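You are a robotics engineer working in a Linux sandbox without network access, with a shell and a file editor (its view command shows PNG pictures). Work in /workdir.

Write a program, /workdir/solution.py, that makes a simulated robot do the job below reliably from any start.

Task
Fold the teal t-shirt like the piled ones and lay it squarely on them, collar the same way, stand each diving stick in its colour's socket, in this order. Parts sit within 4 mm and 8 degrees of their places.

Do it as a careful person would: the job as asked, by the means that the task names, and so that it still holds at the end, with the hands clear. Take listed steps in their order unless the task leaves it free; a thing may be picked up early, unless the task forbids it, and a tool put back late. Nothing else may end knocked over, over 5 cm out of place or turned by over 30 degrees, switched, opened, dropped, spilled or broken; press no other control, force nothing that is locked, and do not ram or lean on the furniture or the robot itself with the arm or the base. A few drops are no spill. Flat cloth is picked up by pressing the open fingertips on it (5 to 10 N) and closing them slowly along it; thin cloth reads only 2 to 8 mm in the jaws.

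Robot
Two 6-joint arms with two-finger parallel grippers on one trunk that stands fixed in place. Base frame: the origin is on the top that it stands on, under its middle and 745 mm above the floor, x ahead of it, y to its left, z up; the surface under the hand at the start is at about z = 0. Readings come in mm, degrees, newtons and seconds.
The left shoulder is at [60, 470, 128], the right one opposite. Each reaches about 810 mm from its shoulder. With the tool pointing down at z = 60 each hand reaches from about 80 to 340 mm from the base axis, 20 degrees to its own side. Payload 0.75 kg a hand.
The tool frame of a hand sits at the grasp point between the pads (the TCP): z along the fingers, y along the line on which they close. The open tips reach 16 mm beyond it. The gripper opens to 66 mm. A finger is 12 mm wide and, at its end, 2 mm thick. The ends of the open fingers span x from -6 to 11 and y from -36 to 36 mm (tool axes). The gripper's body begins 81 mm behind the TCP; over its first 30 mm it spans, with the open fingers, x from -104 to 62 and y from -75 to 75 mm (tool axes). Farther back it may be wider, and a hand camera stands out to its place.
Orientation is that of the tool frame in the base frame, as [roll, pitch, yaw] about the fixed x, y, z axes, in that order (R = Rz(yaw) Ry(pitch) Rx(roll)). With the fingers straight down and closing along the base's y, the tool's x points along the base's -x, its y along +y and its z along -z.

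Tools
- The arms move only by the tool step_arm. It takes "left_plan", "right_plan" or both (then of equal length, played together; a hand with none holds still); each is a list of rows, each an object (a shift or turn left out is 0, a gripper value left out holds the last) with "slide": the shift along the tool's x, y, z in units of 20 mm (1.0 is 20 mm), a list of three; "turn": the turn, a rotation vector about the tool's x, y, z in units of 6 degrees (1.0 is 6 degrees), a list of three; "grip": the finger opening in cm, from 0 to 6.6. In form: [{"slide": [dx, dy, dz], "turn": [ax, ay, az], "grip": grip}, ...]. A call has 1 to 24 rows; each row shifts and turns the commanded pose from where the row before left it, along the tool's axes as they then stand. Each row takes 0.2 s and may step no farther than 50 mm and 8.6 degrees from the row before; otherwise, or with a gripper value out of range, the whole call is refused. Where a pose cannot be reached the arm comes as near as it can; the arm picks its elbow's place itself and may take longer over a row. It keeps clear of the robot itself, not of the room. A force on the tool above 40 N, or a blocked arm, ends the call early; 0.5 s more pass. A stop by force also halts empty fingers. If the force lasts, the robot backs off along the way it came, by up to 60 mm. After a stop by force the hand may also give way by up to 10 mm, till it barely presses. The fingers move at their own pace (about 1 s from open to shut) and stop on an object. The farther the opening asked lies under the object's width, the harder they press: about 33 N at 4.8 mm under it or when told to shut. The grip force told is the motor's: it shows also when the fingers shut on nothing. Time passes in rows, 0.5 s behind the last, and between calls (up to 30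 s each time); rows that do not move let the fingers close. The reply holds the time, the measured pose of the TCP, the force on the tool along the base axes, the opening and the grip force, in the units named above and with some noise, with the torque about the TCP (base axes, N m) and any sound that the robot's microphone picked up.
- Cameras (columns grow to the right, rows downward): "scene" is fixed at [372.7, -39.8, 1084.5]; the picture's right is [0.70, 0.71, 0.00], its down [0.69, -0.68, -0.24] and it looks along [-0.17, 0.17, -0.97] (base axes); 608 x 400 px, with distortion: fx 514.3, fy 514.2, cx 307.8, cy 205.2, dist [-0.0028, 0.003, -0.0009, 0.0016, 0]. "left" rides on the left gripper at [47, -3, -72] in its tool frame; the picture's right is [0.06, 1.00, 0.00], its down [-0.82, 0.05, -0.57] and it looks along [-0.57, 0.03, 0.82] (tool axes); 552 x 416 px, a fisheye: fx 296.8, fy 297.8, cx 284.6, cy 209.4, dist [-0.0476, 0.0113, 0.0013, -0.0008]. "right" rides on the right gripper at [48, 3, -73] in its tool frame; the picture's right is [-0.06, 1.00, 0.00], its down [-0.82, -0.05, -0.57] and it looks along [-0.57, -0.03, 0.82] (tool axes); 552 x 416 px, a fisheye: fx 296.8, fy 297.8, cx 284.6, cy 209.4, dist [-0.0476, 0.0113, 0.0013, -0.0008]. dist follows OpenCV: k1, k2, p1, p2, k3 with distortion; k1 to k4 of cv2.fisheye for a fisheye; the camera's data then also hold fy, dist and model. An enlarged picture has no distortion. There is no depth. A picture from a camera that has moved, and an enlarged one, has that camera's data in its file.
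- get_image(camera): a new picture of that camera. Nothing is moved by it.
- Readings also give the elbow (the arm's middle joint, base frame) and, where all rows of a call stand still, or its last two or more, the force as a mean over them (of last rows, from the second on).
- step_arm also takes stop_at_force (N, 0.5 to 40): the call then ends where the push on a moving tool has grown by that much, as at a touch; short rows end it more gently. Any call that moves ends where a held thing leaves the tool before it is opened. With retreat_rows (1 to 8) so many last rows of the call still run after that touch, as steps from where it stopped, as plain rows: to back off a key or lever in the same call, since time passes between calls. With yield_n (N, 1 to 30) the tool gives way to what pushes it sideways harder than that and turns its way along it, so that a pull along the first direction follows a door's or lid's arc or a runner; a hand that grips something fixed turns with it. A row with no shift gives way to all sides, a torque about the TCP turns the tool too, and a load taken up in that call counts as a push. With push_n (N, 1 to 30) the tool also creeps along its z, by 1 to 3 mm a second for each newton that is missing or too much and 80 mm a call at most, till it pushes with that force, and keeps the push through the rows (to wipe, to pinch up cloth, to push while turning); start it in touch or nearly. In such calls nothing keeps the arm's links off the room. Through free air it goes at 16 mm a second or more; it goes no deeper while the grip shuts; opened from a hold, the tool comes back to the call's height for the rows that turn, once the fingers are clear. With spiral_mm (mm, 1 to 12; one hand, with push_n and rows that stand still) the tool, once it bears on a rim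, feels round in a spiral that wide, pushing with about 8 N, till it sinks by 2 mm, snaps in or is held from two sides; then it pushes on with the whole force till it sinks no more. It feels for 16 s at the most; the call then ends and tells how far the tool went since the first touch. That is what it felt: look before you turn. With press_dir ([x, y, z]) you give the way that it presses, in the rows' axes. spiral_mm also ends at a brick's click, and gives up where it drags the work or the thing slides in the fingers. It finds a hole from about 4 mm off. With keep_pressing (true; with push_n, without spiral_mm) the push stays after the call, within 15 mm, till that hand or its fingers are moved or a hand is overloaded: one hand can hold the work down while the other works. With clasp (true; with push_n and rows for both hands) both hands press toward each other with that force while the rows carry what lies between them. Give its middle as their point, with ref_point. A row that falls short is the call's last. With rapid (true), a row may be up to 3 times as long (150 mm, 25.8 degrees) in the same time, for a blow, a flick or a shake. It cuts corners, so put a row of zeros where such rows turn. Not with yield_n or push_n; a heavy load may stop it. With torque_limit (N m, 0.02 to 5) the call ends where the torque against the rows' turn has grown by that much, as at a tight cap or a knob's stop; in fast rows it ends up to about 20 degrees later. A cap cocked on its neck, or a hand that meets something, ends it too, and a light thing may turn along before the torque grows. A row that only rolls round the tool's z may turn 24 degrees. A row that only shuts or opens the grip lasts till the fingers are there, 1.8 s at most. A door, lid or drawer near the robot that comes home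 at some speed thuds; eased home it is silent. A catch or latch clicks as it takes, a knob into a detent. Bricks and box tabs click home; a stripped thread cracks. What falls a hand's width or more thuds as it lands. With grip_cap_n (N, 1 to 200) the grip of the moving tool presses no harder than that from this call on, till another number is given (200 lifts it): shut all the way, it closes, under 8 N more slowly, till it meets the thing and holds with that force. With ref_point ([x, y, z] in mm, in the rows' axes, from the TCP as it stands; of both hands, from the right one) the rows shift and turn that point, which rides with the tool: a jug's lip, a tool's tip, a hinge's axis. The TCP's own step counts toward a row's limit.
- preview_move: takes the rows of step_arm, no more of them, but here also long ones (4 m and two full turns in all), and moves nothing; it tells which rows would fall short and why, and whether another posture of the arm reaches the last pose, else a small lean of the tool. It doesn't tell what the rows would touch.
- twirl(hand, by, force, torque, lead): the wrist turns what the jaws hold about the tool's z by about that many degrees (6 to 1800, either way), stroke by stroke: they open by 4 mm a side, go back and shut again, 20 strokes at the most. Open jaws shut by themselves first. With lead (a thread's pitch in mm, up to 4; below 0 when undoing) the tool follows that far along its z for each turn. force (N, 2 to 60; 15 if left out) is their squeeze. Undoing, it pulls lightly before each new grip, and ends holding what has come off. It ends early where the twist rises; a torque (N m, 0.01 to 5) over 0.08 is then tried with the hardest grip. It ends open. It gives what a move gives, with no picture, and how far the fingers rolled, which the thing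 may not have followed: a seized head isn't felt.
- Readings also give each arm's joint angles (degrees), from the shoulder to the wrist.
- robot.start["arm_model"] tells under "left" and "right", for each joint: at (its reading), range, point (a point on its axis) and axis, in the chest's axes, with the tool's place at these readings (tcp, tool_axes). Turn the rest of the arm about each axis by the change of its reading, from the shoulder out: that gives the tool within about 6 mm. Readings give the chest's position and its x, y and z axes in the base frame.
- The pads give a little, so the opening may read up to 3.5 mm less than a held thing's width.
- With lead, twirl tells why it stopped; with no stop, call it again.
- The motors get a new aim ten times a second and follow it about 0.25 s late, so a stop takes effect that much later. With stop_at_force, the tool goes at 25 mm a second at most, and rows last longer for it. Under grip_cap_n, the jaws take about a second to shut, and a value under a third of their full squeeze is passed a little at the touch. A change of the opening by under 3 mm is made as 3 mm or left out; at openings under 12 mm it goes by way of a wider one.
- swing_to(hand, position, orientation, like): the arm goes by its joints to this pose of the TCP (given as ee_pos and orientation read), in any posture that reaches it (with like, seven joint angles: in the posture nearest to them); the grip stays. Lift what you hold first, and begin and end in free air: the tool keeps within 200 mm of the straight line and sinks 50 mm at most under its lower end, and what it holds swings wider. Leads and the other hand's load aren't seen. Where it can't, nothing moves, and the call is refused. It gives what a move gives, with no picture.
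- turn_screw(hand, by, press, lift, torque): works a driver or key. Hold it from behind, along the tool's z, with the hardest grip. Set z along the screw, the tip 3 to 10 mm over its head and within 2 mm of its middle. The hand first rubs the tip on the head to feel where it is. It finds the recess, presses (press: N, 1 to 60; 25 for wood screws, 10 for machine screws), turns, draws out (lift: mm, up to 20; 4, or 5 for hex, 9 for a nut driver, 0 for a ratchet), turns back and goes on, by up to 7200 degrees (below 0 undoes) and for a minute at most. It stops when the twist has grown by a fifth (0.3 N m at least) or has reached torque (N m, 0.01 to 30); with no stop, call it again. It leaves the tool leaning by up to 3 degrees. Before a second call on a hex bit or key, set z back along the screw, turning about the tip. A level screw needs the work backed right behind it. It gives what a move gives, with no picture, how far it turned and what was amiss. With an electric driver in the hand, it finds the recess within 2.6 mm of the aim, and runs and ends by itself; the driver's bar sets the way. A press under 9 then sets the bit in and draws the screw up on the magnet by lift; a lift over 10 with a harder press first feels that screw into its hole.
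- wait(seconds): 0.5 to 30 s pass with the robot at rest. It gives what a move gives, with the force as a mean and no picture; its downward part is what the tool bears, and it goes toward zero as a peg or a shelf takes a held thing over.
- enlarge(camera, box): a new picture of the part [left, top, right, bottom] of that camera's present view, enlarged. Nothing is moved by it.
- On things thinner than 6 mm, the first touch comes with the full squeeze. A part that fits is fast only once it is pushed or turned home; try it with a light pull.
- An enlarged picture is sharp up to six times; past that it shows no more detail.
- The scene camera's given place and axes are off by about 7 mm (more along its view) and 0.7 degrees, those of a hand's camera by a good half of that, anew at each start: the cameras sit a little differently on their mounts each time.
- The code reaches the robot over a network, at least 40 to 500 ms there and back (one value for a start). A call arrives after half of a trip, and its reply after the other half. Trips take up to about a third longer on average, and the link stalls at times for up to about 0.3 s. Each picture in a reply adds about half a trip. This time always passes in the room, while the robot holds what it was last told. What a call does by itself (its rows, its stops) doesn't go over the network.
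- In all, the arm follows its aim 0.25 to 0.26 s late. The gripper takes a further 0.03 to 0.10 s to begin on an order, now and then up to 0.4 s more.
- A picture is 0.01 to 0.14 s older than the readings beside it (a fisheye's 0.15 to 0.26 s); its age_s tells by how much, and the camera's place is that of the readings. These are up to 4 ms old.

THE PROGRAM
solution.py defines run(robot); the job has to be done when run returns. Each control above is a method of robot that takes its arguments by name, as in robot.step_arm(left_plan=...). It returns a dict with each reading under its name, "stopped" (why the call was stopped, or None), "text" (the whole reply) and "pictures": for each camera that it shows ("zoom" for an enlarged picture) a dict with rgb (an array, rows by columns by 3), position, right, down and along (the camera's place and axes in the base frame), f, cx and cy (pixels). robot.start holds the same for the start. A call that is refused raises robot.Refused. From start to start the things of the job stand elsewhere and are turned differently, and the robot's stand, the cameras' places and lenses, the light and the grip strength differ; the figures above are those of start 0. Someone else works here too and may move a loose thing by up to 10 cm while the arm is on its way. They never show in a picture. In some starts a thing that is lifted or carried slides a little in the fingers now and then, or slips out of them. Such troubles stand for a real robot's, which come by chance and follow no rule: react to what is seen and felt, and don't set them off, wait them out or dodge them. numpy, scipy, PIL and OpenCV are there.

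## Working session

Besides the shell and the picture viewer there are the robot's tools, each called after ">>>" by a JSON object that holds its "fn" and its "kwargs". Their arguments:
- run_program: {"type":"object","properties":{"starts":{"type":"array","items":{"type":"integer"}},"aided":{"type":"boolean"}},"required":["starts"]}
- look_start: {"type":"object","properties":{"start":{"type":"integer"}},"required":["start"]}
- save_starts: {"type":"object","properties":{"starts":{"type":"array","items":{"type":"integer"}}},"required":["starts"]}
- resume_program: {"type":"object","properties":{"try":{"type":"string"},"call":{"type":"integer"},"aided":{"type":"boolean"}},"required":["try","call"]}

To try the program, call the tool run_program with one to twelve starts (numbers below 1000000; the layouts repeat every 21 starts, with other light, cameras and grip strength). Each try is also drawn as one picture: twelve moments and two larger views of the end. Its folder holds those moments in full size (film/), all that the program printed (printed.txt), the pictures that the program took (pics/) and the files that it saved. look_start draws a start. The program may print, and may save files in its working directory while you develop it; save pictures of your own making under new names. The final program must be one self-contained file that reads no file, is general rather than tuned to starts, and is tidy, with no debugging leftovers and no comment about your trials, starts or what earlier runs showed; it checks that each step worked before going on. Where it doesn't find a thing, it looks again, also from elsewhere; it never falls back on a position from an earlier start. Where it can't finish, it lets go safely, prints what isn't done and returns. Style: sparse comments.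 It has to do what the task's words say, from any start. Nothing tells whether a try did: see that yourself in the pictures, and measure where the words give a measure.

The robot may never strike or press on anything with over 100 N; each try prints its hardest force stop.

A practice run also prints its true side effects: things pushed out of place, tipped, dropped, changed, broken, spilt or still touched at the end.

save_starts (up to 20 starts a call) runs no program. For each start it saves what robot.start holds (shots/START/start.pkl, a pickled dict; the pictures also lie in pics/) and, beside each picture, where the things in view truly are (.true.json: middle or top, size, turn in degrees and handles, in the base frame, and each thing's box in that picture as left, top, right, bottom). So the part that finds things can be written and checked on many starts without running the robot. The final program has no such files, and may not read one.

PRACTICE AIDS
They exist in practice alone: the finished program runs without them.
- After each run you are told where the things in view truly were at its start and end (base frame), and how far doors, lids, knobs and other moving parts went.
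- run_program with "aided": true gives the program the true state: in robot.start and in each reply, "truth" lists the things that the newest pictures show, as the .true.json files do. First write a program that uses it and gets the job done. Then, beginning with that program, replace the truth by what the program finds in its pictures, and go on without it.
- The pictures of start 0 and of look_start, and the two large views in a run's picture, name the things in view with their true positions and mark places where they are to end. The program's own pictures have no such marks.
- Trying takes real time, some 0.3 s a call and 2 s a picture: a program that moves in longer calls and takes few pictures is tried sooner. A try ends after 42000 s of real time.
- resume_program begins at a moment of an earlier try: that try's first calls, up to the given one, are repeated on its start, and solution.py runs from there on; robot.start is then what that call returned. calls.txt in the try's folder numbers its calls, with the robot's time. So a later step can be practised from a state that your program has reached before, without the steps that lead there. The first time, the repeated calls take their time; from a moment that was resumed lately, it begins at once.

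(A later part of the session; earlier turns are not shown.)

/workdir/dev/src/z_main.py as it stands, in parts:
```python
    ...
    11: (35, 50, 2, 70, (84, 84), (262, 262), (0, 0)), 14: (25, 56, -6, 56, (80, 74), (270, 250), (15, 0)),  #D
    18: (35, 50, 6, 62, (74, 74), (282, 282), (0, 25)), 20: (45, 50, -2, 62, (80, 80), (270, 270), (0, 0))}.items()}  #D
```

```bash
cd /workdir/dev; cat src/d_cloth.py
```

```text
# ---------------------------------------------------------------- handling cloth

DIPS = (-10, 5, 20, 30, 38, 44, 50, 56, 62, 70, 80, 90, 100, 110, 125, 140, 155, 170)
LEANS = vec(list(itertools.product(range(-60, 61, 15), DIPS, range(-80, 81, 20))))
LEAN_FRAMES = vec([aim(twist, dip) @ spin("x", side) for twist, dip, side in LEANS])
TRAIL, COMB = 40.0, 35.0
V = dict(first=22, line=68, sleeve=(80, 80), at=(270, 270), back=(0, 0), over=50, lean=35, lip=2, apart=62, hem=34, behind=25)  #D


class Upset(Trouble):
    """The cloth has slipped, or is not where it was seen."""


def off_pile(pile, points):
    s, w = np.moveaxis(pile.local(points), -1, 0)
    return np.maximum(np.abs(s - PILE_LENGTH / 2) - PILE_LENGTH / 2, np.abs(w) - PILE_WIDTH / 2)


class Hands:
    """Pinches cloth, carries it and lets it go. Places are those of the fingertips.

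    A grip is a point of the cloth's edge and the direction along which the fingers are to close.
    """

    def __init__(self, rig, pile, refuge, table_end):
        self.rig, self.pile, self.refuge, self.table_end = rig, pile, refuge, table_end

    def spot(self, shirt, edge, depth):
        """Where to pinch: that far inside the edge, clear of the pile's side and of the table's end."""
        depth = min(depth, shirt.depths.max())
        places, deeper = DESK.xy[shirt.depths >= depth], shirt.depths[shirt.depths >= depth] - depth
        cost = (norm(places - edge, axis=1) + 1.5 * deeper + 120 * (np.abs(off_pile(self.pile, places) - 4) < 18)
                + 60 * (places[:, 0] > self.table_end - 14))
        p = places[(cost < cost.min() + 3) & (norm(places - places[cost.argmin()], axis=1) < 18)].mean(0)
        return at(p, PILE_TOP * (off_pile(self.pile, p) < 0))

    def attitudes(self, hand, path, azimuths, partner=None, last_axis=None, tilt=np.eye(3)):
        """Cost and tool frames of the smoothest clear way along a path that begins with a pinch."""
        arm, steps, total, before = self.rig.arms[hand], [], None, None
        for i, tips in enumerate(path):
            frames = (np.eye(3) if i else tilt) @ spin("z", azimuths[i]) @ LEAN_FRAMES
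            places = tips - frames[..., 2] * TIP
            q, ok = arm.comfortable(places, frames)
            hull = hull_of(places, frames)
            gaps = [arm.room(places, frames) - 8, (hull[..., 2] - PILE_TOP * (off_pile(self.pile, hull) < 12)).min(1)]
            if partner is not None:
                gaps.append((((tips + partner[i]) / 2 - hull) @ unit(partner[i] - tips)).min(1) * 1.5 + 6)
            cost = ((((LEANS - (0, 90, 0)) / (25, 45, 40 if i else 1)) ** 2).sum(1) + 200 * ~ok
                    + 100 * (gaps[0] < 0) + 100 * (gaps[1] < 10) + (np.maximum(22 - vec(gaps), 0) ** 2).sum(0) / 30
                    + np.maximum(42 - q[:, 2], 0) ** 2 / 40)
            if last_axis is not None and i == len(path) - 1:
                cost += 25 * ((frames[..., 2] - last_axis) ** 2).sum(1)
            keep = np.argsort(cost)[:400]
            state = np.c_[q[keep, 3:] / 35, frames[keep].reshape(-1, 9) * 2]
            sums = total[:, None] + cdist(before, state, "sqeuclidean") if i else np.zeros((1, len(keep)))
            steps.append((frames[keep], sums.argmin(0)))
            total, before = sums.min(0) + cost[keep], state
        chosen, k = [], total.argmin()
        for frames, links in reversed(steps):
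            chosen.insert(0, frames[k])
            k = links[k]
        return total.min(), chosen

    def gets_at(self, hand, place, closing):
        return min(self.attitudes(hand, [place + UP * 6], [closing + flip])[0] for flip in (90, -90)) < 100

    def plan(self, shirt, grips, legs, depth, turning, scoop):
        """Cost of a transport, and its legs as poses for each hand; the first of them is the pinch."""
        path, ends = [vec([self.spot(shirt, edge, depth) + UP * (6 + 0.4 * scoop) for edge, _ in grips.values()])], [0, 1]
        for leg in legs:
            for point in vec(leg).reshape(len(leg), -1, 3):
                path += list(np.linspace(path[-1], point, int(norm(point - path[-1], axis=1).max() / 70) + 2)[1:])
            ends.append(len(path))
        path = vec(path)
        path[1:, :, 2] = np.maximum(path[1:, :, 2], (PILE_TOP + 14) * (off_pile(self.pile, path[1:]) < 25))
        line, onward = heading((path[:, 0] - path[:, -1]).T), heading((path[-1] - path[-3])[0])
        last_axis = aim(onward + 180, 90 - TRAIL)[:, 2] if turning else None
        poses, total = {}, 0
        for k, (hand, (_, closing)) in enumerate(grips.items()):
            partner = path[:, 1 - k] if len(grips) > 1 else None
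            tilt = turned(np.cross(at(bearing(closing), 0), UP) * scoop)
            cost, frames = min((self.attitudes(hand, path[:, k], closing + flip + line - line[0], partner, last_axis, tilt)
                                for flip in (90, -90)), key=lambda option: option[0])
            poses[hand], total = [by_tips(p, frame) for p, frame in zip(path[:, k], frames)], total + cost
            self.rig.log('  plan', hand, 'cost', cost, 'far', round(self.rig.arms[hand].distance(path[0, k])), 'dips', [round(np.degrees(np.arcsin(-f[2, 2]))) for f in frames], 'trail', round(np.degrees(np.arcsin(frames[-1][:, 2] @ -at(bearing(onward), 0)))))  #D
        return total, [{hand: poses[hand][i:j] for hand in poses} for i, j in zip(ends, ends[1:])]

    def transport(self, shirt, grips, legs, opening, depth, stride, turning=False, scoop=0.0):
        """Pinch, follow each leg's waypoints (a place for each hand), and let go.

        Where the cloth is turned over, the fingers trail at the end and comb out the pinched edge.
        To take all layers of a thick fold, they lean by the angle scoop, so that one of them gets under it.
        """
        first, *stages = self.plan(shirt, grips, legs, depth, turning, scoop)[1]
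        self.pinch(shirt, grips, {hand: poses[0][1] for hand, poses in first.items()}, opening, depth, 5.0 * (scoop > 0))
        for i, stage in enumerate(stages):
            self.carry({h: [(p + UP * 5 * (i == 0), f) for p, f in poses] for h, poses in stage.items()},
                       stride=stride, rest=3 * (stage is not stages[-1]))
            if turning or stage is stages[-1]:
                self.rig.settle(6, 1, **{hand: poses[-1] for hand, poses in stage.items()})
                self.rig.log('   goal', *[tips_of(p[-1]) for p in stage.values()], 'off', *[self.rig.tips(h) - tips_of(p[-1]) for h, p in stage.items()])  #D
        onward = unit(at(vec(legs[-1][-1]).reshape(-1, 3)[0] - vec(legs[-1][0]).reshape(-1, 3)[0], 0))
        self.release(list(grips), opening * 0.75, onward * COMB * turning)

    def pinch(self, shirt, grips, frames, opening, depth, thickness=0.0):
        rig, seen = self.rig, {}

        def lowered(hand, cloth):
            frame = frames[hand]
            height = 2 + np.abs(frame[2]) @ (9, opening / 2, 0)
            return by_tips(self.spot(cloth, grips[hand][0], depth) + UP * height, frame)

        if not all(rig.arms[hand].reaches(lowered(hand, shirt)) for hand in grips):
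            raise Upset("the cloth lies out of reach")
        for hand in sorted(grips, reverse=True):
            p, frame = lowered(hand, shirt)
            rig.move(**{hand: (p - frame[:, 2] * 40 + UP * 45, frame, opening)}, rest=1)
            seen[hand] = revised(shirt, rig.look(hand), shirt.height)
            rig.log('  hover', hand, 'edge off', seen[hand].depth(grips[hand][0]), 'shift', (lowered(hand, seen[hand])[0] - p)[:2])  #D
            if abs(seen[hand].depth(grips[hand][0])) > 26:
                self.withdraw(list(seen))
                raise Upset("the shirt has been moved")
        empty = list(grips)
        for _ in range(3):
            poses = {hand: lowered(hand, seen[hand]) for hand in empty}
            rig.move(**{h: [(p + at(-50 * frame[2, 1] * frame[:, 1], 25), frame, opening), (p, frame)]
                        for h, (p, frame) in poses.items()})
            if any(norm(rig.pose(h)[0] - p) > 35 for h, (p, _) in poses.items()):
                rig.state('astray', poses)  #D
                break
            for hand, (p, _) in poses.items():
                rig.log('   want', hand, tips_of(poses[hand]), 'at', rig.tips(hand))  #D
                self.close_on(hand, p, opening)
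            empty = [hand for hand in empty if not self.holds(hand) or rig.width(hand) < thickness]
            if not empty:
                return
            if not thickness:
                depth, opening = depth + 7, min(opening + 14, 60)
            thickness = 0.0
            rig.grip(empty, opening, 1)
            rig.move(**{hand: (rig.pose(hand)[0] + UP * 30, frames[hand]) for hand in empty})
        self.release(list(grips), opening)
        raise Upset("the fingers did not take the cloth")

    def close_on(self, hand, goal, opening):
        """Press the open fingertips on the cloth and close them along it."""
        rig = self.rig
        here, frame = rig.pose(hand)
        off = at(goal - here, 0)
        rows = [row(frame.T @ off * min(1, 15 / (norm(off) + 1e-9)))] + [row()] * (4 + int(abs(here[2] - goal[2]) / 6))
        sinking = -frame[2] * abs(frame[2, 1]) * opening / 12
        rows += [row(sinking + ((-1) ** i, 0, 0), opening=opening * i / 4) for i in (3, 2, 1, 0)]
        done = rig.step({hand: rows}, push_n=6, press_dir=(frame.T @ -UP).tolist())
        rig.state('shut', [hand])  #D
        if not done or rig.last[hand + "_grasp_force"] < 3:
            rig.grip([hand], 0, 1)
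            rig.state('shut again', [hand])  #D
        for _ in range(2):
            if rig.last[hand + "_grasp_force"] < 6.5 and 0.9 < rig.width(hand) < 5.5:
                rig.step({hand: [row((1, 0, 0), opening=rig.width(hand)), row((-1, 0, 0), opening=0)]})
                rig.state('shut anew', [hand])  #D

    def holds(self, hand):
        return 0.9 < self.rig.width(hand) < 17

    def carry(self, poses, **options):
        done = self.rig.move(**poses, **options)
        self.rig.state('carried', poses)  #D
        if not done or not all(self.holds(hand) for hand in poses):
            self.put_down(list(poses))
            raise Upset("the shirt slipped out of the fingers")

    def put_down(self, hands):
        """Lay what still hangs from a hand on the free part of the table, with the held corner drawn out."""
        rig, holding = self.rig, [hand for hand in hands if self.holds(hand)][-1:]
        self.release([hand for hand in hands if hand not in holding], 40)
        for hand in holding:
            height, toward = rig.tips(hand)[2], rig.arms[hand].toward(self.refuge)
            if height > 150:
                rig.move(**{h: park(rig, h) for h in hands if h != hand})
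                rig.move(**{hand: [by_tips(at(self.refuge + bearing(toward) * ahead, z), aim(toward, dip))
                                   for ahead, z, dip in ((60, height + 60, 25), (20, 160, 40), (-110, 60, 55))]})
            self.release([hand], 40)

    def release(self, hands, opening, onward=0):
        if hands:
            self.rig.grip(hands, opening, 1)
            self.withdraw(hands, onward)

    def withdraw(self, hands, onward=0):
        away = {}
        for hand in hands:
            p, frame = self.rig.pose(hand)
            if self.rig.arms[hand].room(p + onward, frame) > 0:
                p = p + onward
            back = p - frame[:, 2] * 25 + UP * 25
            away[hand] = [(p, frame), (back, frame), (at(back - frame[:, 2] * 30, max(back[2] + 40, 160)), frame, 66)]
        self.rig.move(**away, stride=32)
```

```bash
cd /workdir/dev; sed -i 's/20: (45, 50, -2, 62/20: (35, 50, -2, 62/' src/z_main.py; python build.py; rm -rf src_022; cp -r src src_022; cat src/e_shirt.py
```

```text
# ---------------------------------------------------------------- folding the shirt

LENGTH, HALF_WIDTH, DIAGONAL, FLAT_AREA = 428.0, 150.0, 405.0, 112000.0
SLEEVE_FOLD, SLEEVE_AT, HEM_FOLD, CREASE = 80.0, 270.0, 68.0, 208.0
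THIN_PINCH, HEM_PINCH, THICK_PINCH = 26.0, 36.0, 46.0
FOLD_CORNER, HEM_ON_SLANT = (215, 70), (124, 251)


def roomiest(margins, xs, ys, angles):
    """The frame whose smallest margins are widest."""
    frames = (Frame((x, y), angle) for x, y, angle in itertools.product(xs, ys, angles))
    best = min(frames, key=lambda frame: np.exp(-np.hstack(margins(frame)) / 15).sum())  #D
    roomiest.margins = np.hstack(margins(best)).round().astype(int).tolist()  #D
    return best  #D
    return min(frames, key=lambda frame: np.exp(-np.hstack(margins(frame)) / 15).sum())  #F


def both(frame, s, w, z):
    """Places for the left and the right hand; s, w and z are each one number or one for each hand."""
    return [at(frame.place(*p[:2]), p[2]) for p in np.broadcast(s, w, z)]


class ShirtJob:
    """Spreads the shirt on its front, folds its sides and its lower half, and turns it over onto the pile."""

    def __init__(self, rig, marks):
        self.rig, self.left, self.right = rig, rig.arms["left"], rig.arms["right"]
        rig.move(right=park(rig, "right"))
        self.pile = find_pile(rig)
        self.sticks = vec([p[:2] + (0, d) for p in marks.values() for d in (-60, 0, 60)])
        self.look([(330, -430), (330, -200)])
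        self.edge = table_edge(self.shirt.views)
        self.lane = roomiest(self.lane_margins, range(90, 240, 10), range(-440, -100, 10), range(0, 31, 3))
        rig.log('lane', self.lane.origin, self.lane.angle, 'edge', self.edge, roomiest.margins)  #D
        self.bed = roomiest(self.bed_margins, range(360, 480, 10), range(-180, -40, 10), range(70, 91, 5))
        rig.log('bed', self.bed.origin, self.bed.angle, roomiest.margins)  #D
        self.slant = roomiest(self.slant_margins, range(200, 440, 15), range(-560, -300, 15), range(40, 81, 5))
        rig.log('slant', self.slant.origin, self.slant.angle, roomiest.margins)  #D
        self.hands = Hands(rig, self.pile, self.lane.place(270, 40), self.edge)
        self.lead, self.hem_corner, self.draws = None, None, 0

    def spare_reach(self, points):
        """How much farther the left hand could pinch; beside the pile it has to stay steep to clear it."""
        ways = vec(points).reshape(-1, 2) - self.left.shoulder[:2]
        distances = norm(ways, axis=1)
        camera = self.left.shoulder[:2] + ways * (1 - 112 / distances)[:, None]
        return np.where(off_pile(self.pile, camera) < 20, 708, 746) - distances

    def spare_for_two(self, body):
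        """How much reach the left hand has left when it helps to fold the hem up to the shoulders."""
        return self.spare_reach(body.place(16, 58))[0], 768 - self.left.distance(body.place(385, 58))

    def in_reach(self, places, reach):
        """Places for both hands, shifted as far as the left one needs."""
        way = self.left.shoulder - places[0]
        return places + at(unit(way[:2]), 0) * max(norm(way[:2]) - np.sqrt(reach ** 2 - way[2] ** 2), 0)

    def lane_margins(self, lane):
        """The lane is where the shirt is folded: it starts in the middle of the hem and runs toward the collar."""
        corners = self.pile.places([(s, w) for s in (0, PILE_LENGTH) for w in (-PILE_WIDTH / 2, PILE_WIDTH / 2)])
        return (self.spare_reach(lane.places([(18, 139), FOLD_CORNER])) + (0, 30), vec(self.spare_for_two(lane)) + 12,
                (norm(lane.places([(5, -140), (5, -100), (5, -60)]) - self.right.shoulder[:2], axis=1).min() - 150) * 2,
                self.edge + vec(5, 30) - lane.places([(410, -60), (320, -230)])[:, 0],
                lane.local(corners)[:, 1].min() - HALF_WIDTH + 5,
                lane.local(self.sticks)[:, 1].min() - HALF_WIDTH,
                off_pile(self.pile, lane.places([(230, 195), (320, 230)])).min() / 2 + 45,
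                660 - self.right.distance(lane.place(300, 220)),
                lane.place(20, 132)[0] - 85)

    def bed_margins(self, bed):
        """The bed is where the heap is drawn out into a long bundle: it starts at the bundle's head."""
        head, tail = bed.places([(0, 0), (-410, 0)])
        return (self.spare_reach(head) + 10, off_pile(self.pile, head) - 20, norm(self.sticks - head, axis=1).min() - 25,
                self.edge - 130 - tail[0], self.edge - 50 - head[0], 45 - abs(head[0] - 380) / 5, 30 - head[1] / 10,
                bed.angle / 2)

    def slant_margins(self, slant):
        """The slant is where the shirt is laid by its diagonal: from a corner of the hem to a point of the neck."""
        neck, hem, hanging, sleeve, tail = slant.places([(DIAGONAL, 0), HEM_ON_SLANT, (0, 265), (420, 170), (-20, 0)])
        return (self.spare_reach([neck, hem]) - (-5, 15), off_pile(self.pile, [neck, hem]) - (25, 45),
                norm(hanging) - 160, hem[0] - 92, self.right.distance(hanging) - 130, self.edge - 15 - neck[0],
                norm(self.sticks - neck, axis=1).min() - 30, off_pile(self.pile, sleeve) / 4 + 40,
                55 - abs(slant.angle - 26 - self.lane.angle) / 2, self.right.distance(tail) - 155)

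    def look(self, spots=None):
        rig, aside = self.rig, (vec(250, 330, 280), aim(-40, 90), 66)
        if norm(rig.pose("left")[0] - aside[0]) > 40:
            rig.move(left=aside)
        spots = self.lane.places([(60, 20), (300, 110), (280, -130)]) if spots is None else spots
        relief = 5 + PILE_TOP * (off_pile(self.pile, DESK.xy) < -6)
        self.shirt = survey(rig, "right", spots, pick_shirt, relief, [(300, 0), (300, -620), (250, 200), (450, -300)])
        if self.shirt is None:
            raise Trouble("the teal t-shirt was not found")
        t = rig.truth.get('teal t-shirt')  #D
        if t: rig.log('   TRUE', vec(t['own_corners']).astype(int).tolist(), t['neck'], {k: v for k, v in t.items() if k not in ('own_corners', 'neck', 'name', 'corners', 'centre', 'box')})  #D
        return self.look_at_pile() if off_pile(self.pile, self.shirt.outline).max() < 60 else self.shirt

    def look_at_pile(self):
        self.rig.move(right=park(self.rig, "right"))
        spot = self.pile.place(PILE_LENGTH / 2, 0)
        self.shirt = survey(self.rig, "left", [spot], pick_shirt, PILE_TOP + 14) or self.shirt
        self.rig.move(left=(vec(250, 330, 280), aim(-40, 90), 66))
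        return self.shirt

    def corners_toward(self, frame, way):
        """The shirt's left and right corner at its near (-1) or far (1) end."""
        return [self.shirt.farthest(vec(way, side) @ frame.axes) for side in (1, -1)]

    def neck_point(self, collar):
        """The point of the neck from which the shirt comes to lie on its front."""
        self.draws = 0
        return collar.place(0, -NECK_POINT if face_up(self.shirt) else NECK_POINT)

    def draw_out(self):
        """Hang the shirt from a corner and lay it down lengthwise."""
        hands, shirt, bed = self.hands, self.shirt, self.bed
        collar = find_collar(shirt, 110, 2.7)
        lead, self.lead = self.lead if collar is None else self.neck_point(collar), None
        if lead is not None and abs(shirt.depth(lead)) < 35:
            peak = shirt.farthest(unit(lead - shirt.middle), norm(shirt.outline - lead, axis=1) < 45)
        else:
            peak = find_peak(shirt)
        out, tail = heading(peak - shirt.middle), bed.place(-410, 0)
        options = [hands.attitudes("right", [hands.spot(shirt, peak, 19) + UP * 6], [out + flip]) for flip in (0, 180)]
        frame = options[int(options[0][0] > options[1][0] + 8)][1][0]
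        self.rig.log('DRAW OUT', peak, out, 'lead', lead, 'collar', find_collar.best, [round(o[0]) for o in options])  #D
        hands.pinch(shirt, {"right": (peak, out + 90)}, {"right": frame}, 55, 19)
        toward = self.right.toward(tail)
        hands.carry({"right": [(at(peak, 200), frame), (at(tail, 500), aim(toward, 10))]}, rest=2)
        hands.carry({"right": [(at(tail, 430), aim(toward, 20)), (at(bed.place(-80, 0), 90), aim(bed.angle - 55, 55)),
                               (at(bed.origin, 30), aim(bed.angle - 45, 65))]}, stride=40)
        hands.release(["right"], 45)
        self.draws, self.lead = self.draws + 1, bed.place(20, 0)
        self.look(bed.places([(-100, 0), (-310, 0)]))

    def lay_by_diagonal(self):
        """Hang the bundle between its ends and lay it down sideways, which brings out the hem."""
        shirt = self.shirt
        head = shirt.farthest(bearing(self.bed.angle))
        tail = shirt.farthest(bearing(heading(shirt.middle - head) + 36))
        ends = vec([self.hands.spot(shirt, p, 14) for p in (head, tail)])
        span, across = min(norm(ends[0] - ends[1]) - 6, DIAGONAL + 10), heading(head - tail) + 90
        self.rig.log('DIAGONAL', head, tail, span)  #D
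        spanned = lambda w, z: both(self.slant, (span, 0), w, z)
        self.hands.transport(shirt, {"left": (head, across), "right": (tail, across)},
                             [[ends + UP * 130, spanned(200, 330), spanned(265, 330)],
                              [spanned(265, 280), spanned(0, 25)]], 38, 14, 40)
        # Should the hem not show, the same end gets a second chance; after that the ends take turns.
        self.lead, self.hem_corner = self.slant.place(span + 15 if self.draws == 1 else -15, 0), self.slant.place(-15, 0)
        self.look(self.slant.places([(100, 130), (320, 90)]))

    def lay_by_hem(self, hem):
        """Hang the shirt from the corners of its hem and lay it down in the lane."""
        along, depth = heading(hem[0] - hem[1]) - 90, THIN_PINCH / 2 - 2
        half = np.clip(norm(hem[0] - hem[1]) / 2 - depth, 128, 139)
        start = vec([at(self.shirt.inset(p, depth) + bearing(along) * 25, 90) for p in hem])
        self.rig.log('HEM', hem[0], hem[1], norm(hem[0] - hem[1]), 'half', half)  #D
        spanned = lambda s, z: self.in_reach(both(self.lane, s, (half, -half), z), 792)
        lifting = [spanned(s, z) for s, z in ((200, 300), (320, 430), (430, 445), (500, 430))]
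        laying = [spanned(s, z) for s, z in ((500, 290), (420, 230), (80, 50), (18, 22))]
        self.hands.transport(self.shirt, {"left": (hem[0], along), "right": (hem[1], along)},
                             [[start] + lifting, laying], THIN_PINCH, depth, 40)
        self.lead = None
        self.look()

    def fetch(self, corner):
        """The right hand draws the shirt along, so that the left one can get at a corner."""
        places = DESK.xy[::4, ::4].reshape(-1, 2)
        handy = (self.spare_reach(places) > 15) & (places[:, 0] > 105) & (np.abs(off_pile(self.pile, places) - 10) > 38)
        ways = places[handy] - corner
        way = ways[np.argmin(np.abs(norm(ways, axis=1) - 25))]
        edge = corner
        while self.shirt.depth(edge + unit(way) * 20) > 0:
            edge = edge + unit(way) * 10
        to = self.hands.spot(self.shirt, edge, 14)[:2] + unit(way) * min(norm(way) + 18, 130)
        self.rig.log('FETCH', corner, way, 'by', edge)  #D
        level = PILE_TOP * (off_pile(self.pile, to) < 0)
        self.hands.transport(self.shirt, {"right": (edge, heading(way) + 90)},
                             [[at(edge, level + 22), at(to, level + 24), at(to, level + 18)]], 36, 14, 30)
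        self.look()

    def flat_frame(self, hem, skew):
        """The frame of a shirt that lies spread out, with the neck's points at s = LENGTH; else None."""
        middle, square = (hem[0] + hem[1]) / 2, heading(hem[0] - hem[1]) - 90
        collar = find_collar(self.shirt, 150, 4.6, Frame(middle + bearing(square) * (LENGTH - 10), square), 75, 18)
        self.rig.log('collar', collar and (collar.origin, collar.angle, norm(collar.origin - middle), heading(collar.origin - middle)), find_collar.best, 'square', square, 'area', self.shirt.area)  #D
        if collar is None or self.shirt.area < FLAT_AREA or norm(collar.origin - middle) < LENGTH - 48:
            return None
        axis = heading(collar.origin - middle)
        if (max(abs(wrap(a - axis)) for a in (square, collar.angle)) > skew
                or abs(Frame(middle, axis).local(self.shirt.middle)[1]) > 26):
            return None
        angle = axis + wrap(collar.angle - axis) / 3
        return Frame(collar.origin - bearing(angle) * LENGTH, angle)

    def spread(self):
        """Returns the frame of the shirt once it lies flat on its front."""
        drapes = fetches = 0
        for _ in range(16):
            hem, self.hem_corner = find_hem(self.shirt, self.lane, self.hem_corner), None
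            if drapes and self.shirt.area > FLAT_AREA:
                hem = self.corners_toward(self.lane, -1)
            body = hem and self.flat_frame(hem, 11 + 3 * drapes)
            if body: self.rig.log('  body', body.origin, body.angle, 'reach', self.spare_reach(body.place(*FOLD_CORNER)), self.spare_for_two(body), 'face up', face_up(self.shirt))  #D
            if body and face_up(self.shirt):
                hem, self.lead = None, self.neck_point(Frame(body.place(LENGTH, 0), body.angle))
            elif body and self.spare_reach(body.place(*FOLD_CORNER))[0] > -75:
                return body
            elif drapes and not body:
                collar = find_collar(self.shirt, 110, 4.2)
                self.rig.log('  any collar', collar and (collar.origin, collar.angle), find_collar.best)  #D
                if collar is not None and abs(wrap(collar.angle - self.lane.angle)) > 60:
                    hem, self.lead = None, self.neck_point(collar)
            self.check_time(100000)  #D
            try:
                if hem is None or drapes >= 3 or fetches >= 3:
                    drapes = fetches = 0
                    self.draw_out()
                    self.lay_by_diagonal()
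                elif (self.spare_reach(hem[0])[0] < -15
                      or not self.hands.gets_at("left", self.hands.spot(self.shirt, hem[0], 11), heading(hem[0] - hem[1]) - 90)):
                    fetches += 1
                    self.fetch(hem[0])
                else:
                    drapes += 1
                    self.lay_by_hem(hem)
            except Upset as upset:  #D
                self.rig.log('UPSET', upset)  #D
            except Upset:  #F
                self.look()
        raise Trouble("the t-shirt could not be spread out")

    def check_time(self, area=np.inf):  #D
        if time.time() - self.rig.t0 > 3600 and self.shirt.area < area: raise Trouble('dev time')  #D

    def follow(self, body, radius=30, turn=18):
        """The body's frame, moved along with the collar."""
        collar = find_collar(self.shirt, 75, 3.6, Frame(body.place(LENGTH, 0), body.angle), radius, turn)
        self.rig.log('  follow', collar and body.local(collar.origin), collar and collar.angle - body.angle, find_collar.best)  #D
        s, w = body.local(self.shirt.outline).T  #D
        self.rig.log('  sides', [(int(w[abs(s - x) < 8].max()), int(w[abs(s - x) < 8].min())) for x in range(15, 420, 48) if (abs(s - x) < 8).any()], 's', s.min(), s.max())  #D
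        if collar is None:
            return body
        angle = collar.angle if abs(wrap(collar.angle - body.angle)) > 18 else body.angle
        return Frame(collar.origin - bearing(angle) * LENGTH, angle)

    def persist(self, step, body):
        """Carry out a step of the folding; it is tried again where the shirt has merely moved or been missed."""
        for _ in range(3):
            area, middle = self.shirt.area, self.shirt.middle
            try:
                return step(body)
            except Upset as upset:  #D
                self.rig.log('UPSET', upset)  #D
            except Upset:  #F
                shift = self.look().middle - middle
                body = self.follow(Frame(body.origin + shift * (norm(shift) > 30), body.angle), 50, 40)
                if abs(self.shirt.area / area - 1) > 0.22:
                    break
        self.lead = self.neck_point(Frame(body.place(LENGTH, 0), body.angle))
        raise Upset("the folding came undone")

    def fold_in(self, body, side, edge, line, least, height, back=0):
        """Turn the cloth at a point of the edge over the line w = line, and carry it at least that far past it."""
        depth = THIN_PINCH / 2 - 2
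        s, w = body.local(self.hands.spot(self.shirt, edge, depth))
        free = side * (w - line) - THIN_PINCH / 2
        radius, middle = (free + max(free, least)) / 2, line - side * max(least - free, 0) / 2
        self.rig.log('FOLD', side, 'at', s, w, 'line', line, 'free', free, 'to', middle - side * radius)  #D
        arc = [at(body.place(max(s, 28) - back * (1 - share) / 2, middle + side * radius * share), z)
               for share, z in ((0.7, 14 + radius / 2), (0, 14 + radius * 0.75), (-0.7, height + radius * 0.35), (-1, height))]
        self.hands.transport(self.shirt, {"right": (edge, body.angle - side * 90)}, [arc], THIN_PINCH, depth, 28, True)

    def fold_flaps(self, body, edges, lines, leasts, height, backs=(0, 0)):
        folds = [fold for fold in zip((1, -1), edges, lines, leasts, backs) if fold[0] * (body.local(fold[1])[1] - fold[2]) > 26]
        for fold in folds:
            self.fold_in(body, *fold[:4], height, fold[4])
        if folds:
            self.look(body.places([(95, 0), (325, 0)]))
            body = self.follow(body)
        return body

    def fold_sides(self, body):
        HEM_FOLD = V['line']  #D
        s, w = body.local(self.shirt.outline).T
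        middle = np.clip((w[s < s.min() + 100].max() + w[s < s.min() + 100].min()) / 2, -10, 10)
        edges = [self.shirt.farthest(side * body.axes[1], np.abs(s - body.local(corner)[0] - V['first']) < 6) if V['first'] else corner
                 for side, corner in zip((1, -1), self.corners_toward(body, -1))]
        self.sleeves = np.maximum(self.sleeves, [(side * w[np.abs(s - SLEEVE_AT - 20) < 8]).max() for side in (1, -1)])
        return self.fold_flaps(body, edges, (middle + HEM_FOLD, middle - HEM_FOLD), (48, 48), 16)

    def fold_sleeves(self, body):
        """The sides have drawn the sleeves inward, so these are carried by the length they had lying flat."""
        s = body.local(self.shirt.outline)[:, 0]
        edges = [self.shirt.farthest(side * body.axes[1], np.abs(s - SLEEVE_AT) < 6) for side, SLEEVE_AT in zip((1, -1), V['at'])]
        self.rig.log('  sleeves', self.sleeves)  #D
        return self.fold_flaps(body, edges, vec(V['sleeve']) * (1, -1), np.maximum(self.sleeves - THIN_PINCH + 2 - V['sleeve'], 70), 20, V['back'])

    def end_grips(self, frame, way, depth):
        """Grips for both hands at the shirt's near (-1) or far (1) end, and the s and w of the pinches."""
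        s, w = frame.local(self.shirt.outline).T
        end = w[way * s > (way * s).max() - 55]
        middle, apart = (end.max() + end.min()) / 2, np.clip(np.ptp(end) / 2 - 20, 52, V['apart'])
        if np.ptp(end) < 105:
            raise Upset("the shirt's end is not square")
        grips = {hand: (self.shirt.farthest(way * frame.axes[0], np.abs(w - middle - side * apart) < 4),
                        frame.angle + 180 * (way > 0))
                 for hand, side in (("left", 1), ("right", -1))}
        return grips, *frame.local([self.hands.spot(self.shirt, edge, depth) for edge, _ in grips.values()]).T

    def draw_over(self, body, s, short):
        """The right hand draws the shirt over by its side, toward the left one."""
        edge = self.shirt.farthest(body.axes[1], np.abs(body.local(self.shirt.outline)[:, 0] - s) < 8)
        to = self.hands.spot(self.shirt, edge, 15)[:2] + body.axes[1] * min(short + 18, 55)
        self.rig.log('NEARER', s, short)  #D
        self.hands.transport(self.shirt, {"right": (edge, body.angle + 90)}, [[at(to, 18), at(to, 16)]], 34, 15, 20)
        self.look(body.places([(95, 20), (325, 20)]))

    def bring_near_end(self, body, inward):
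        for allowed in (5, 12, 18):
            _, s, w = self.end_grips(body, -1, 16)
            short = -self.spare_reach(body.place(s[0], w[0]))[0]
            if short < allowed:
                break
            self.draw_over(body, s[0] + inward, short)
            body = self.follow(body, 60)
        return body

    def fold_half(self, body):
        HEM_PINCH = V['hem']  #D
        short, depth = -self.spare_for_two(body)[1], HEM_PINCH / 2 - 2
        if short > 12:
            self.draw_over(body, LENGTH - 85, short)
            body = self.follow(body, 70)
        body = self.bring_near_end(body, 15)
        grips, s, w = self.end_grips(body, -1, depth)
        root = s + HEM_PINCH / 2
        run, shift = 2 * (CREASE - root), self.end_grips(body, 1, depth)[2].mean() - w.mean()
        self.rig.log('HALF', s, w, 'to', root + run, 'shift', shift)  #D
        arc = [self.in_reach(both(body, root + run * f, w + shift * f, 24 + run.mean() * z), 778)
               for f, z in ((0.08, 0.12), (0.28, 0.31), (0.5, 0.38), (0.72, 0.31), (0.92, 0.13), (1, 0))]
        self.hands.transport(self.shirt, grips, [arc], HEM_PINCH, depth, 35, True)
        self.look([body.place(CREASE + 110, 0)])
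        return self.follow(body)

    def lay_on_pile(self, collar, way, bias=(0, 0)):
        """Hang the folded shirt from its fold and draw it onto the pile.

        The frame collar lies between the neck's points; the fold is toward its near (-1) or far (1) side.
        """
        THICK_PINCH, SCOOP = V['over'], V['lean']  #D
        s, w = collar.local(self.shirt.outline).T
        end = w[way * s > (way * s).max() - 55]
        frame = Frame(collar.origin, collar.angle + heading((200, way * (end.max() + end.min()) / 2)))
        s, w = frame.local(self.shirt.outline).T
        length, width, level = (way * s).max(), np.ptp(w), np.min(self.shirt.height)
        depth = V['lip'] + THICK_PINCH / 2 * np.cos(np.radians(SCOOP))
        self.rig.log('TRANSFER', 'size', length, width, 'angle', frame.angle - collar.angle, 'bias', vec(bias))  #D
        if abs(length - PILE_LENGTH) > 50 or abs(width - PILE_WIDTH) > 50:
            raise Upset("the folded shirt is out of shape")
        grips, s, w = self.end_grips(frame, way, depth)
        free = np.abs(s) - np.interp(SCOOP, (0, 30), (THICK_PINCH / 2, 6))
        onto = Frame(self.pile.place(bias[0], bias[1]), self.pile.angle)
        top, end = PILE_TOP + free + 45, free + (PILE_LENGTH - length) / 2 + 8
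        lifting = [self.in_reach(both(frame, s - way * ahead, w, z), 750)
                   for ahead, z in ((35, level + 70), (80, level + 170), (100, top))] + [both(onto, 30, w, top)]
        laying = [both(onto, end * f, w, PILE_TOP + free * z) for f, z in ((0.2, 0.86), (0.5, 0.58), (0.76, 0.3))]
        laying.append(both(onto, end, w, PILE_TOP + 24))
        ways = [[lifting + [both(onto, start, w, top), both(onto, start, w, PILE_TOP + free + min(start * 0.6, 0))], laying]
                for start in (-V['behind'], -5, 15)]
        costs = [self.hands.plan(self.shirt, grips, legs, depth, True, SCOOP)[0] + 25 * i for i, legs in enumerate(ways)]
        self.rig.log('  grips', s, w, 'free', free, 'costs', vec(costs))  #D
        self.hands.transport(self.shirt, grips, ways[np.argmin(costs)], THICK_PINCH, depth, 30, True, SCOOP)
        self.look_at_pile()

    def turn_onto_pile(self, body):
        rig = self.rig
        body = self.bring_near_end(body, 75)
        rig.move(right=park(rig, "right"))
        self.pile = self.hands.pile = find_pile(rig, self.pile.place(PILE_LENGTH / 2, 0))
        rig.move(left=(vec(250, 330, 280), aim(-40, 90), 66))
        self.lay_on_pile(Frame(body.place(LENGTH, 0), body.angle), -1)

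    def judge(self):
        """Whether the shirt on the pile is well folded, whether it lies squarely, and how far its middle is off."""
        shirt, size = self.shirt, vec(PILE_LENGTH, PILE_WIDTH)
        frame = squared(shirt.outline, self.pile.angle)[0]
        own, placed = frame.local(shirt.outline), self.pile.local(shirt.outline) - (PILE_LENGTH / 2, 0)
        overhang = np.r_[placed.max(0), -placed.min(0)] - np.tile(size / 2, 2)
        collar = find_collar(shirt, 75, 4.0, Frame(frame.origin, frame.angle + 180), 45, 20)
        self.rig.log('RESULT', 'size', np.ptp(own, axis=0), 'overhang far,left,near,right', overhang, 'angle', frame.angle - self.pile.angle, 'collar', collar and frame.local(collar.origin), find_collar.best, 'face', face_up(shirt))  #D
        self.rig.log('   TRUE', self.rig.truth.get('teal t-shirt'), self.rig.truth.get('folded white t-shirt'))  #D
        for swing, slant in ((-50, 55), (0, 62)): look_at(self.rig, 'left', at(self.pile.place(115, 0), 55), 270, swing, slant, lowest=110); self.rig.log('oblique')  #D
        self.rig.move(left=(vec(250, 330, 280), aim(-40, 90), 66))  #D
        neat = face_up(shirt) and (np.abs(np.ptp(own, axis=0) - size) < 27).all()
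        square = overhang.max() < 15 and overhang.min() > -20 and abs(wrap(frame.angle - self.pile.angle)) < 6
        return neat, square, (placed.max(0) + placed.min(0)) / 2

    def square_up(self):
        """Lay the shirt on the pile anew until it lies squarely; tells whether it is done."""
        bias = vec(0, 0)
        for tries_left in (2, 1, 0):
            neat, square, off = self.judge()
            if not neat or square or not tries_left:
                return neat and square
            if time.time() - self.rig.t0 > 3000: raise Trouble('dev time')  #D
            bias = np.clip(bias - 0.7 * off, -25, 25)
            self.lay_on_pile(self.pile, 1, bias)

    def run(self):
        for _ in range(3):
            try:
                body, self.sleeves = self.spread(), vec(0, 0)
                for step in (self.fold_sides, self.fold_sleeves, self.fold_half, self.turn_onto_pile):
                    body = self.persist(step, body)
                if self.square_up():
                    return
                self.lead = self.neck_point(Frame(self.pile.origin, self.pile.angle + 180))
            except Upset as upset:  #D
                self.rig.log('UPSET', upset)  #D
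            except Upset:  #F
                self.look()
            if time.time() - self.rig.t0 > 2200: raise Trouble('dev time')  #D
        raise Trouble("the t-shirt does not lie neatly on the pile")
```

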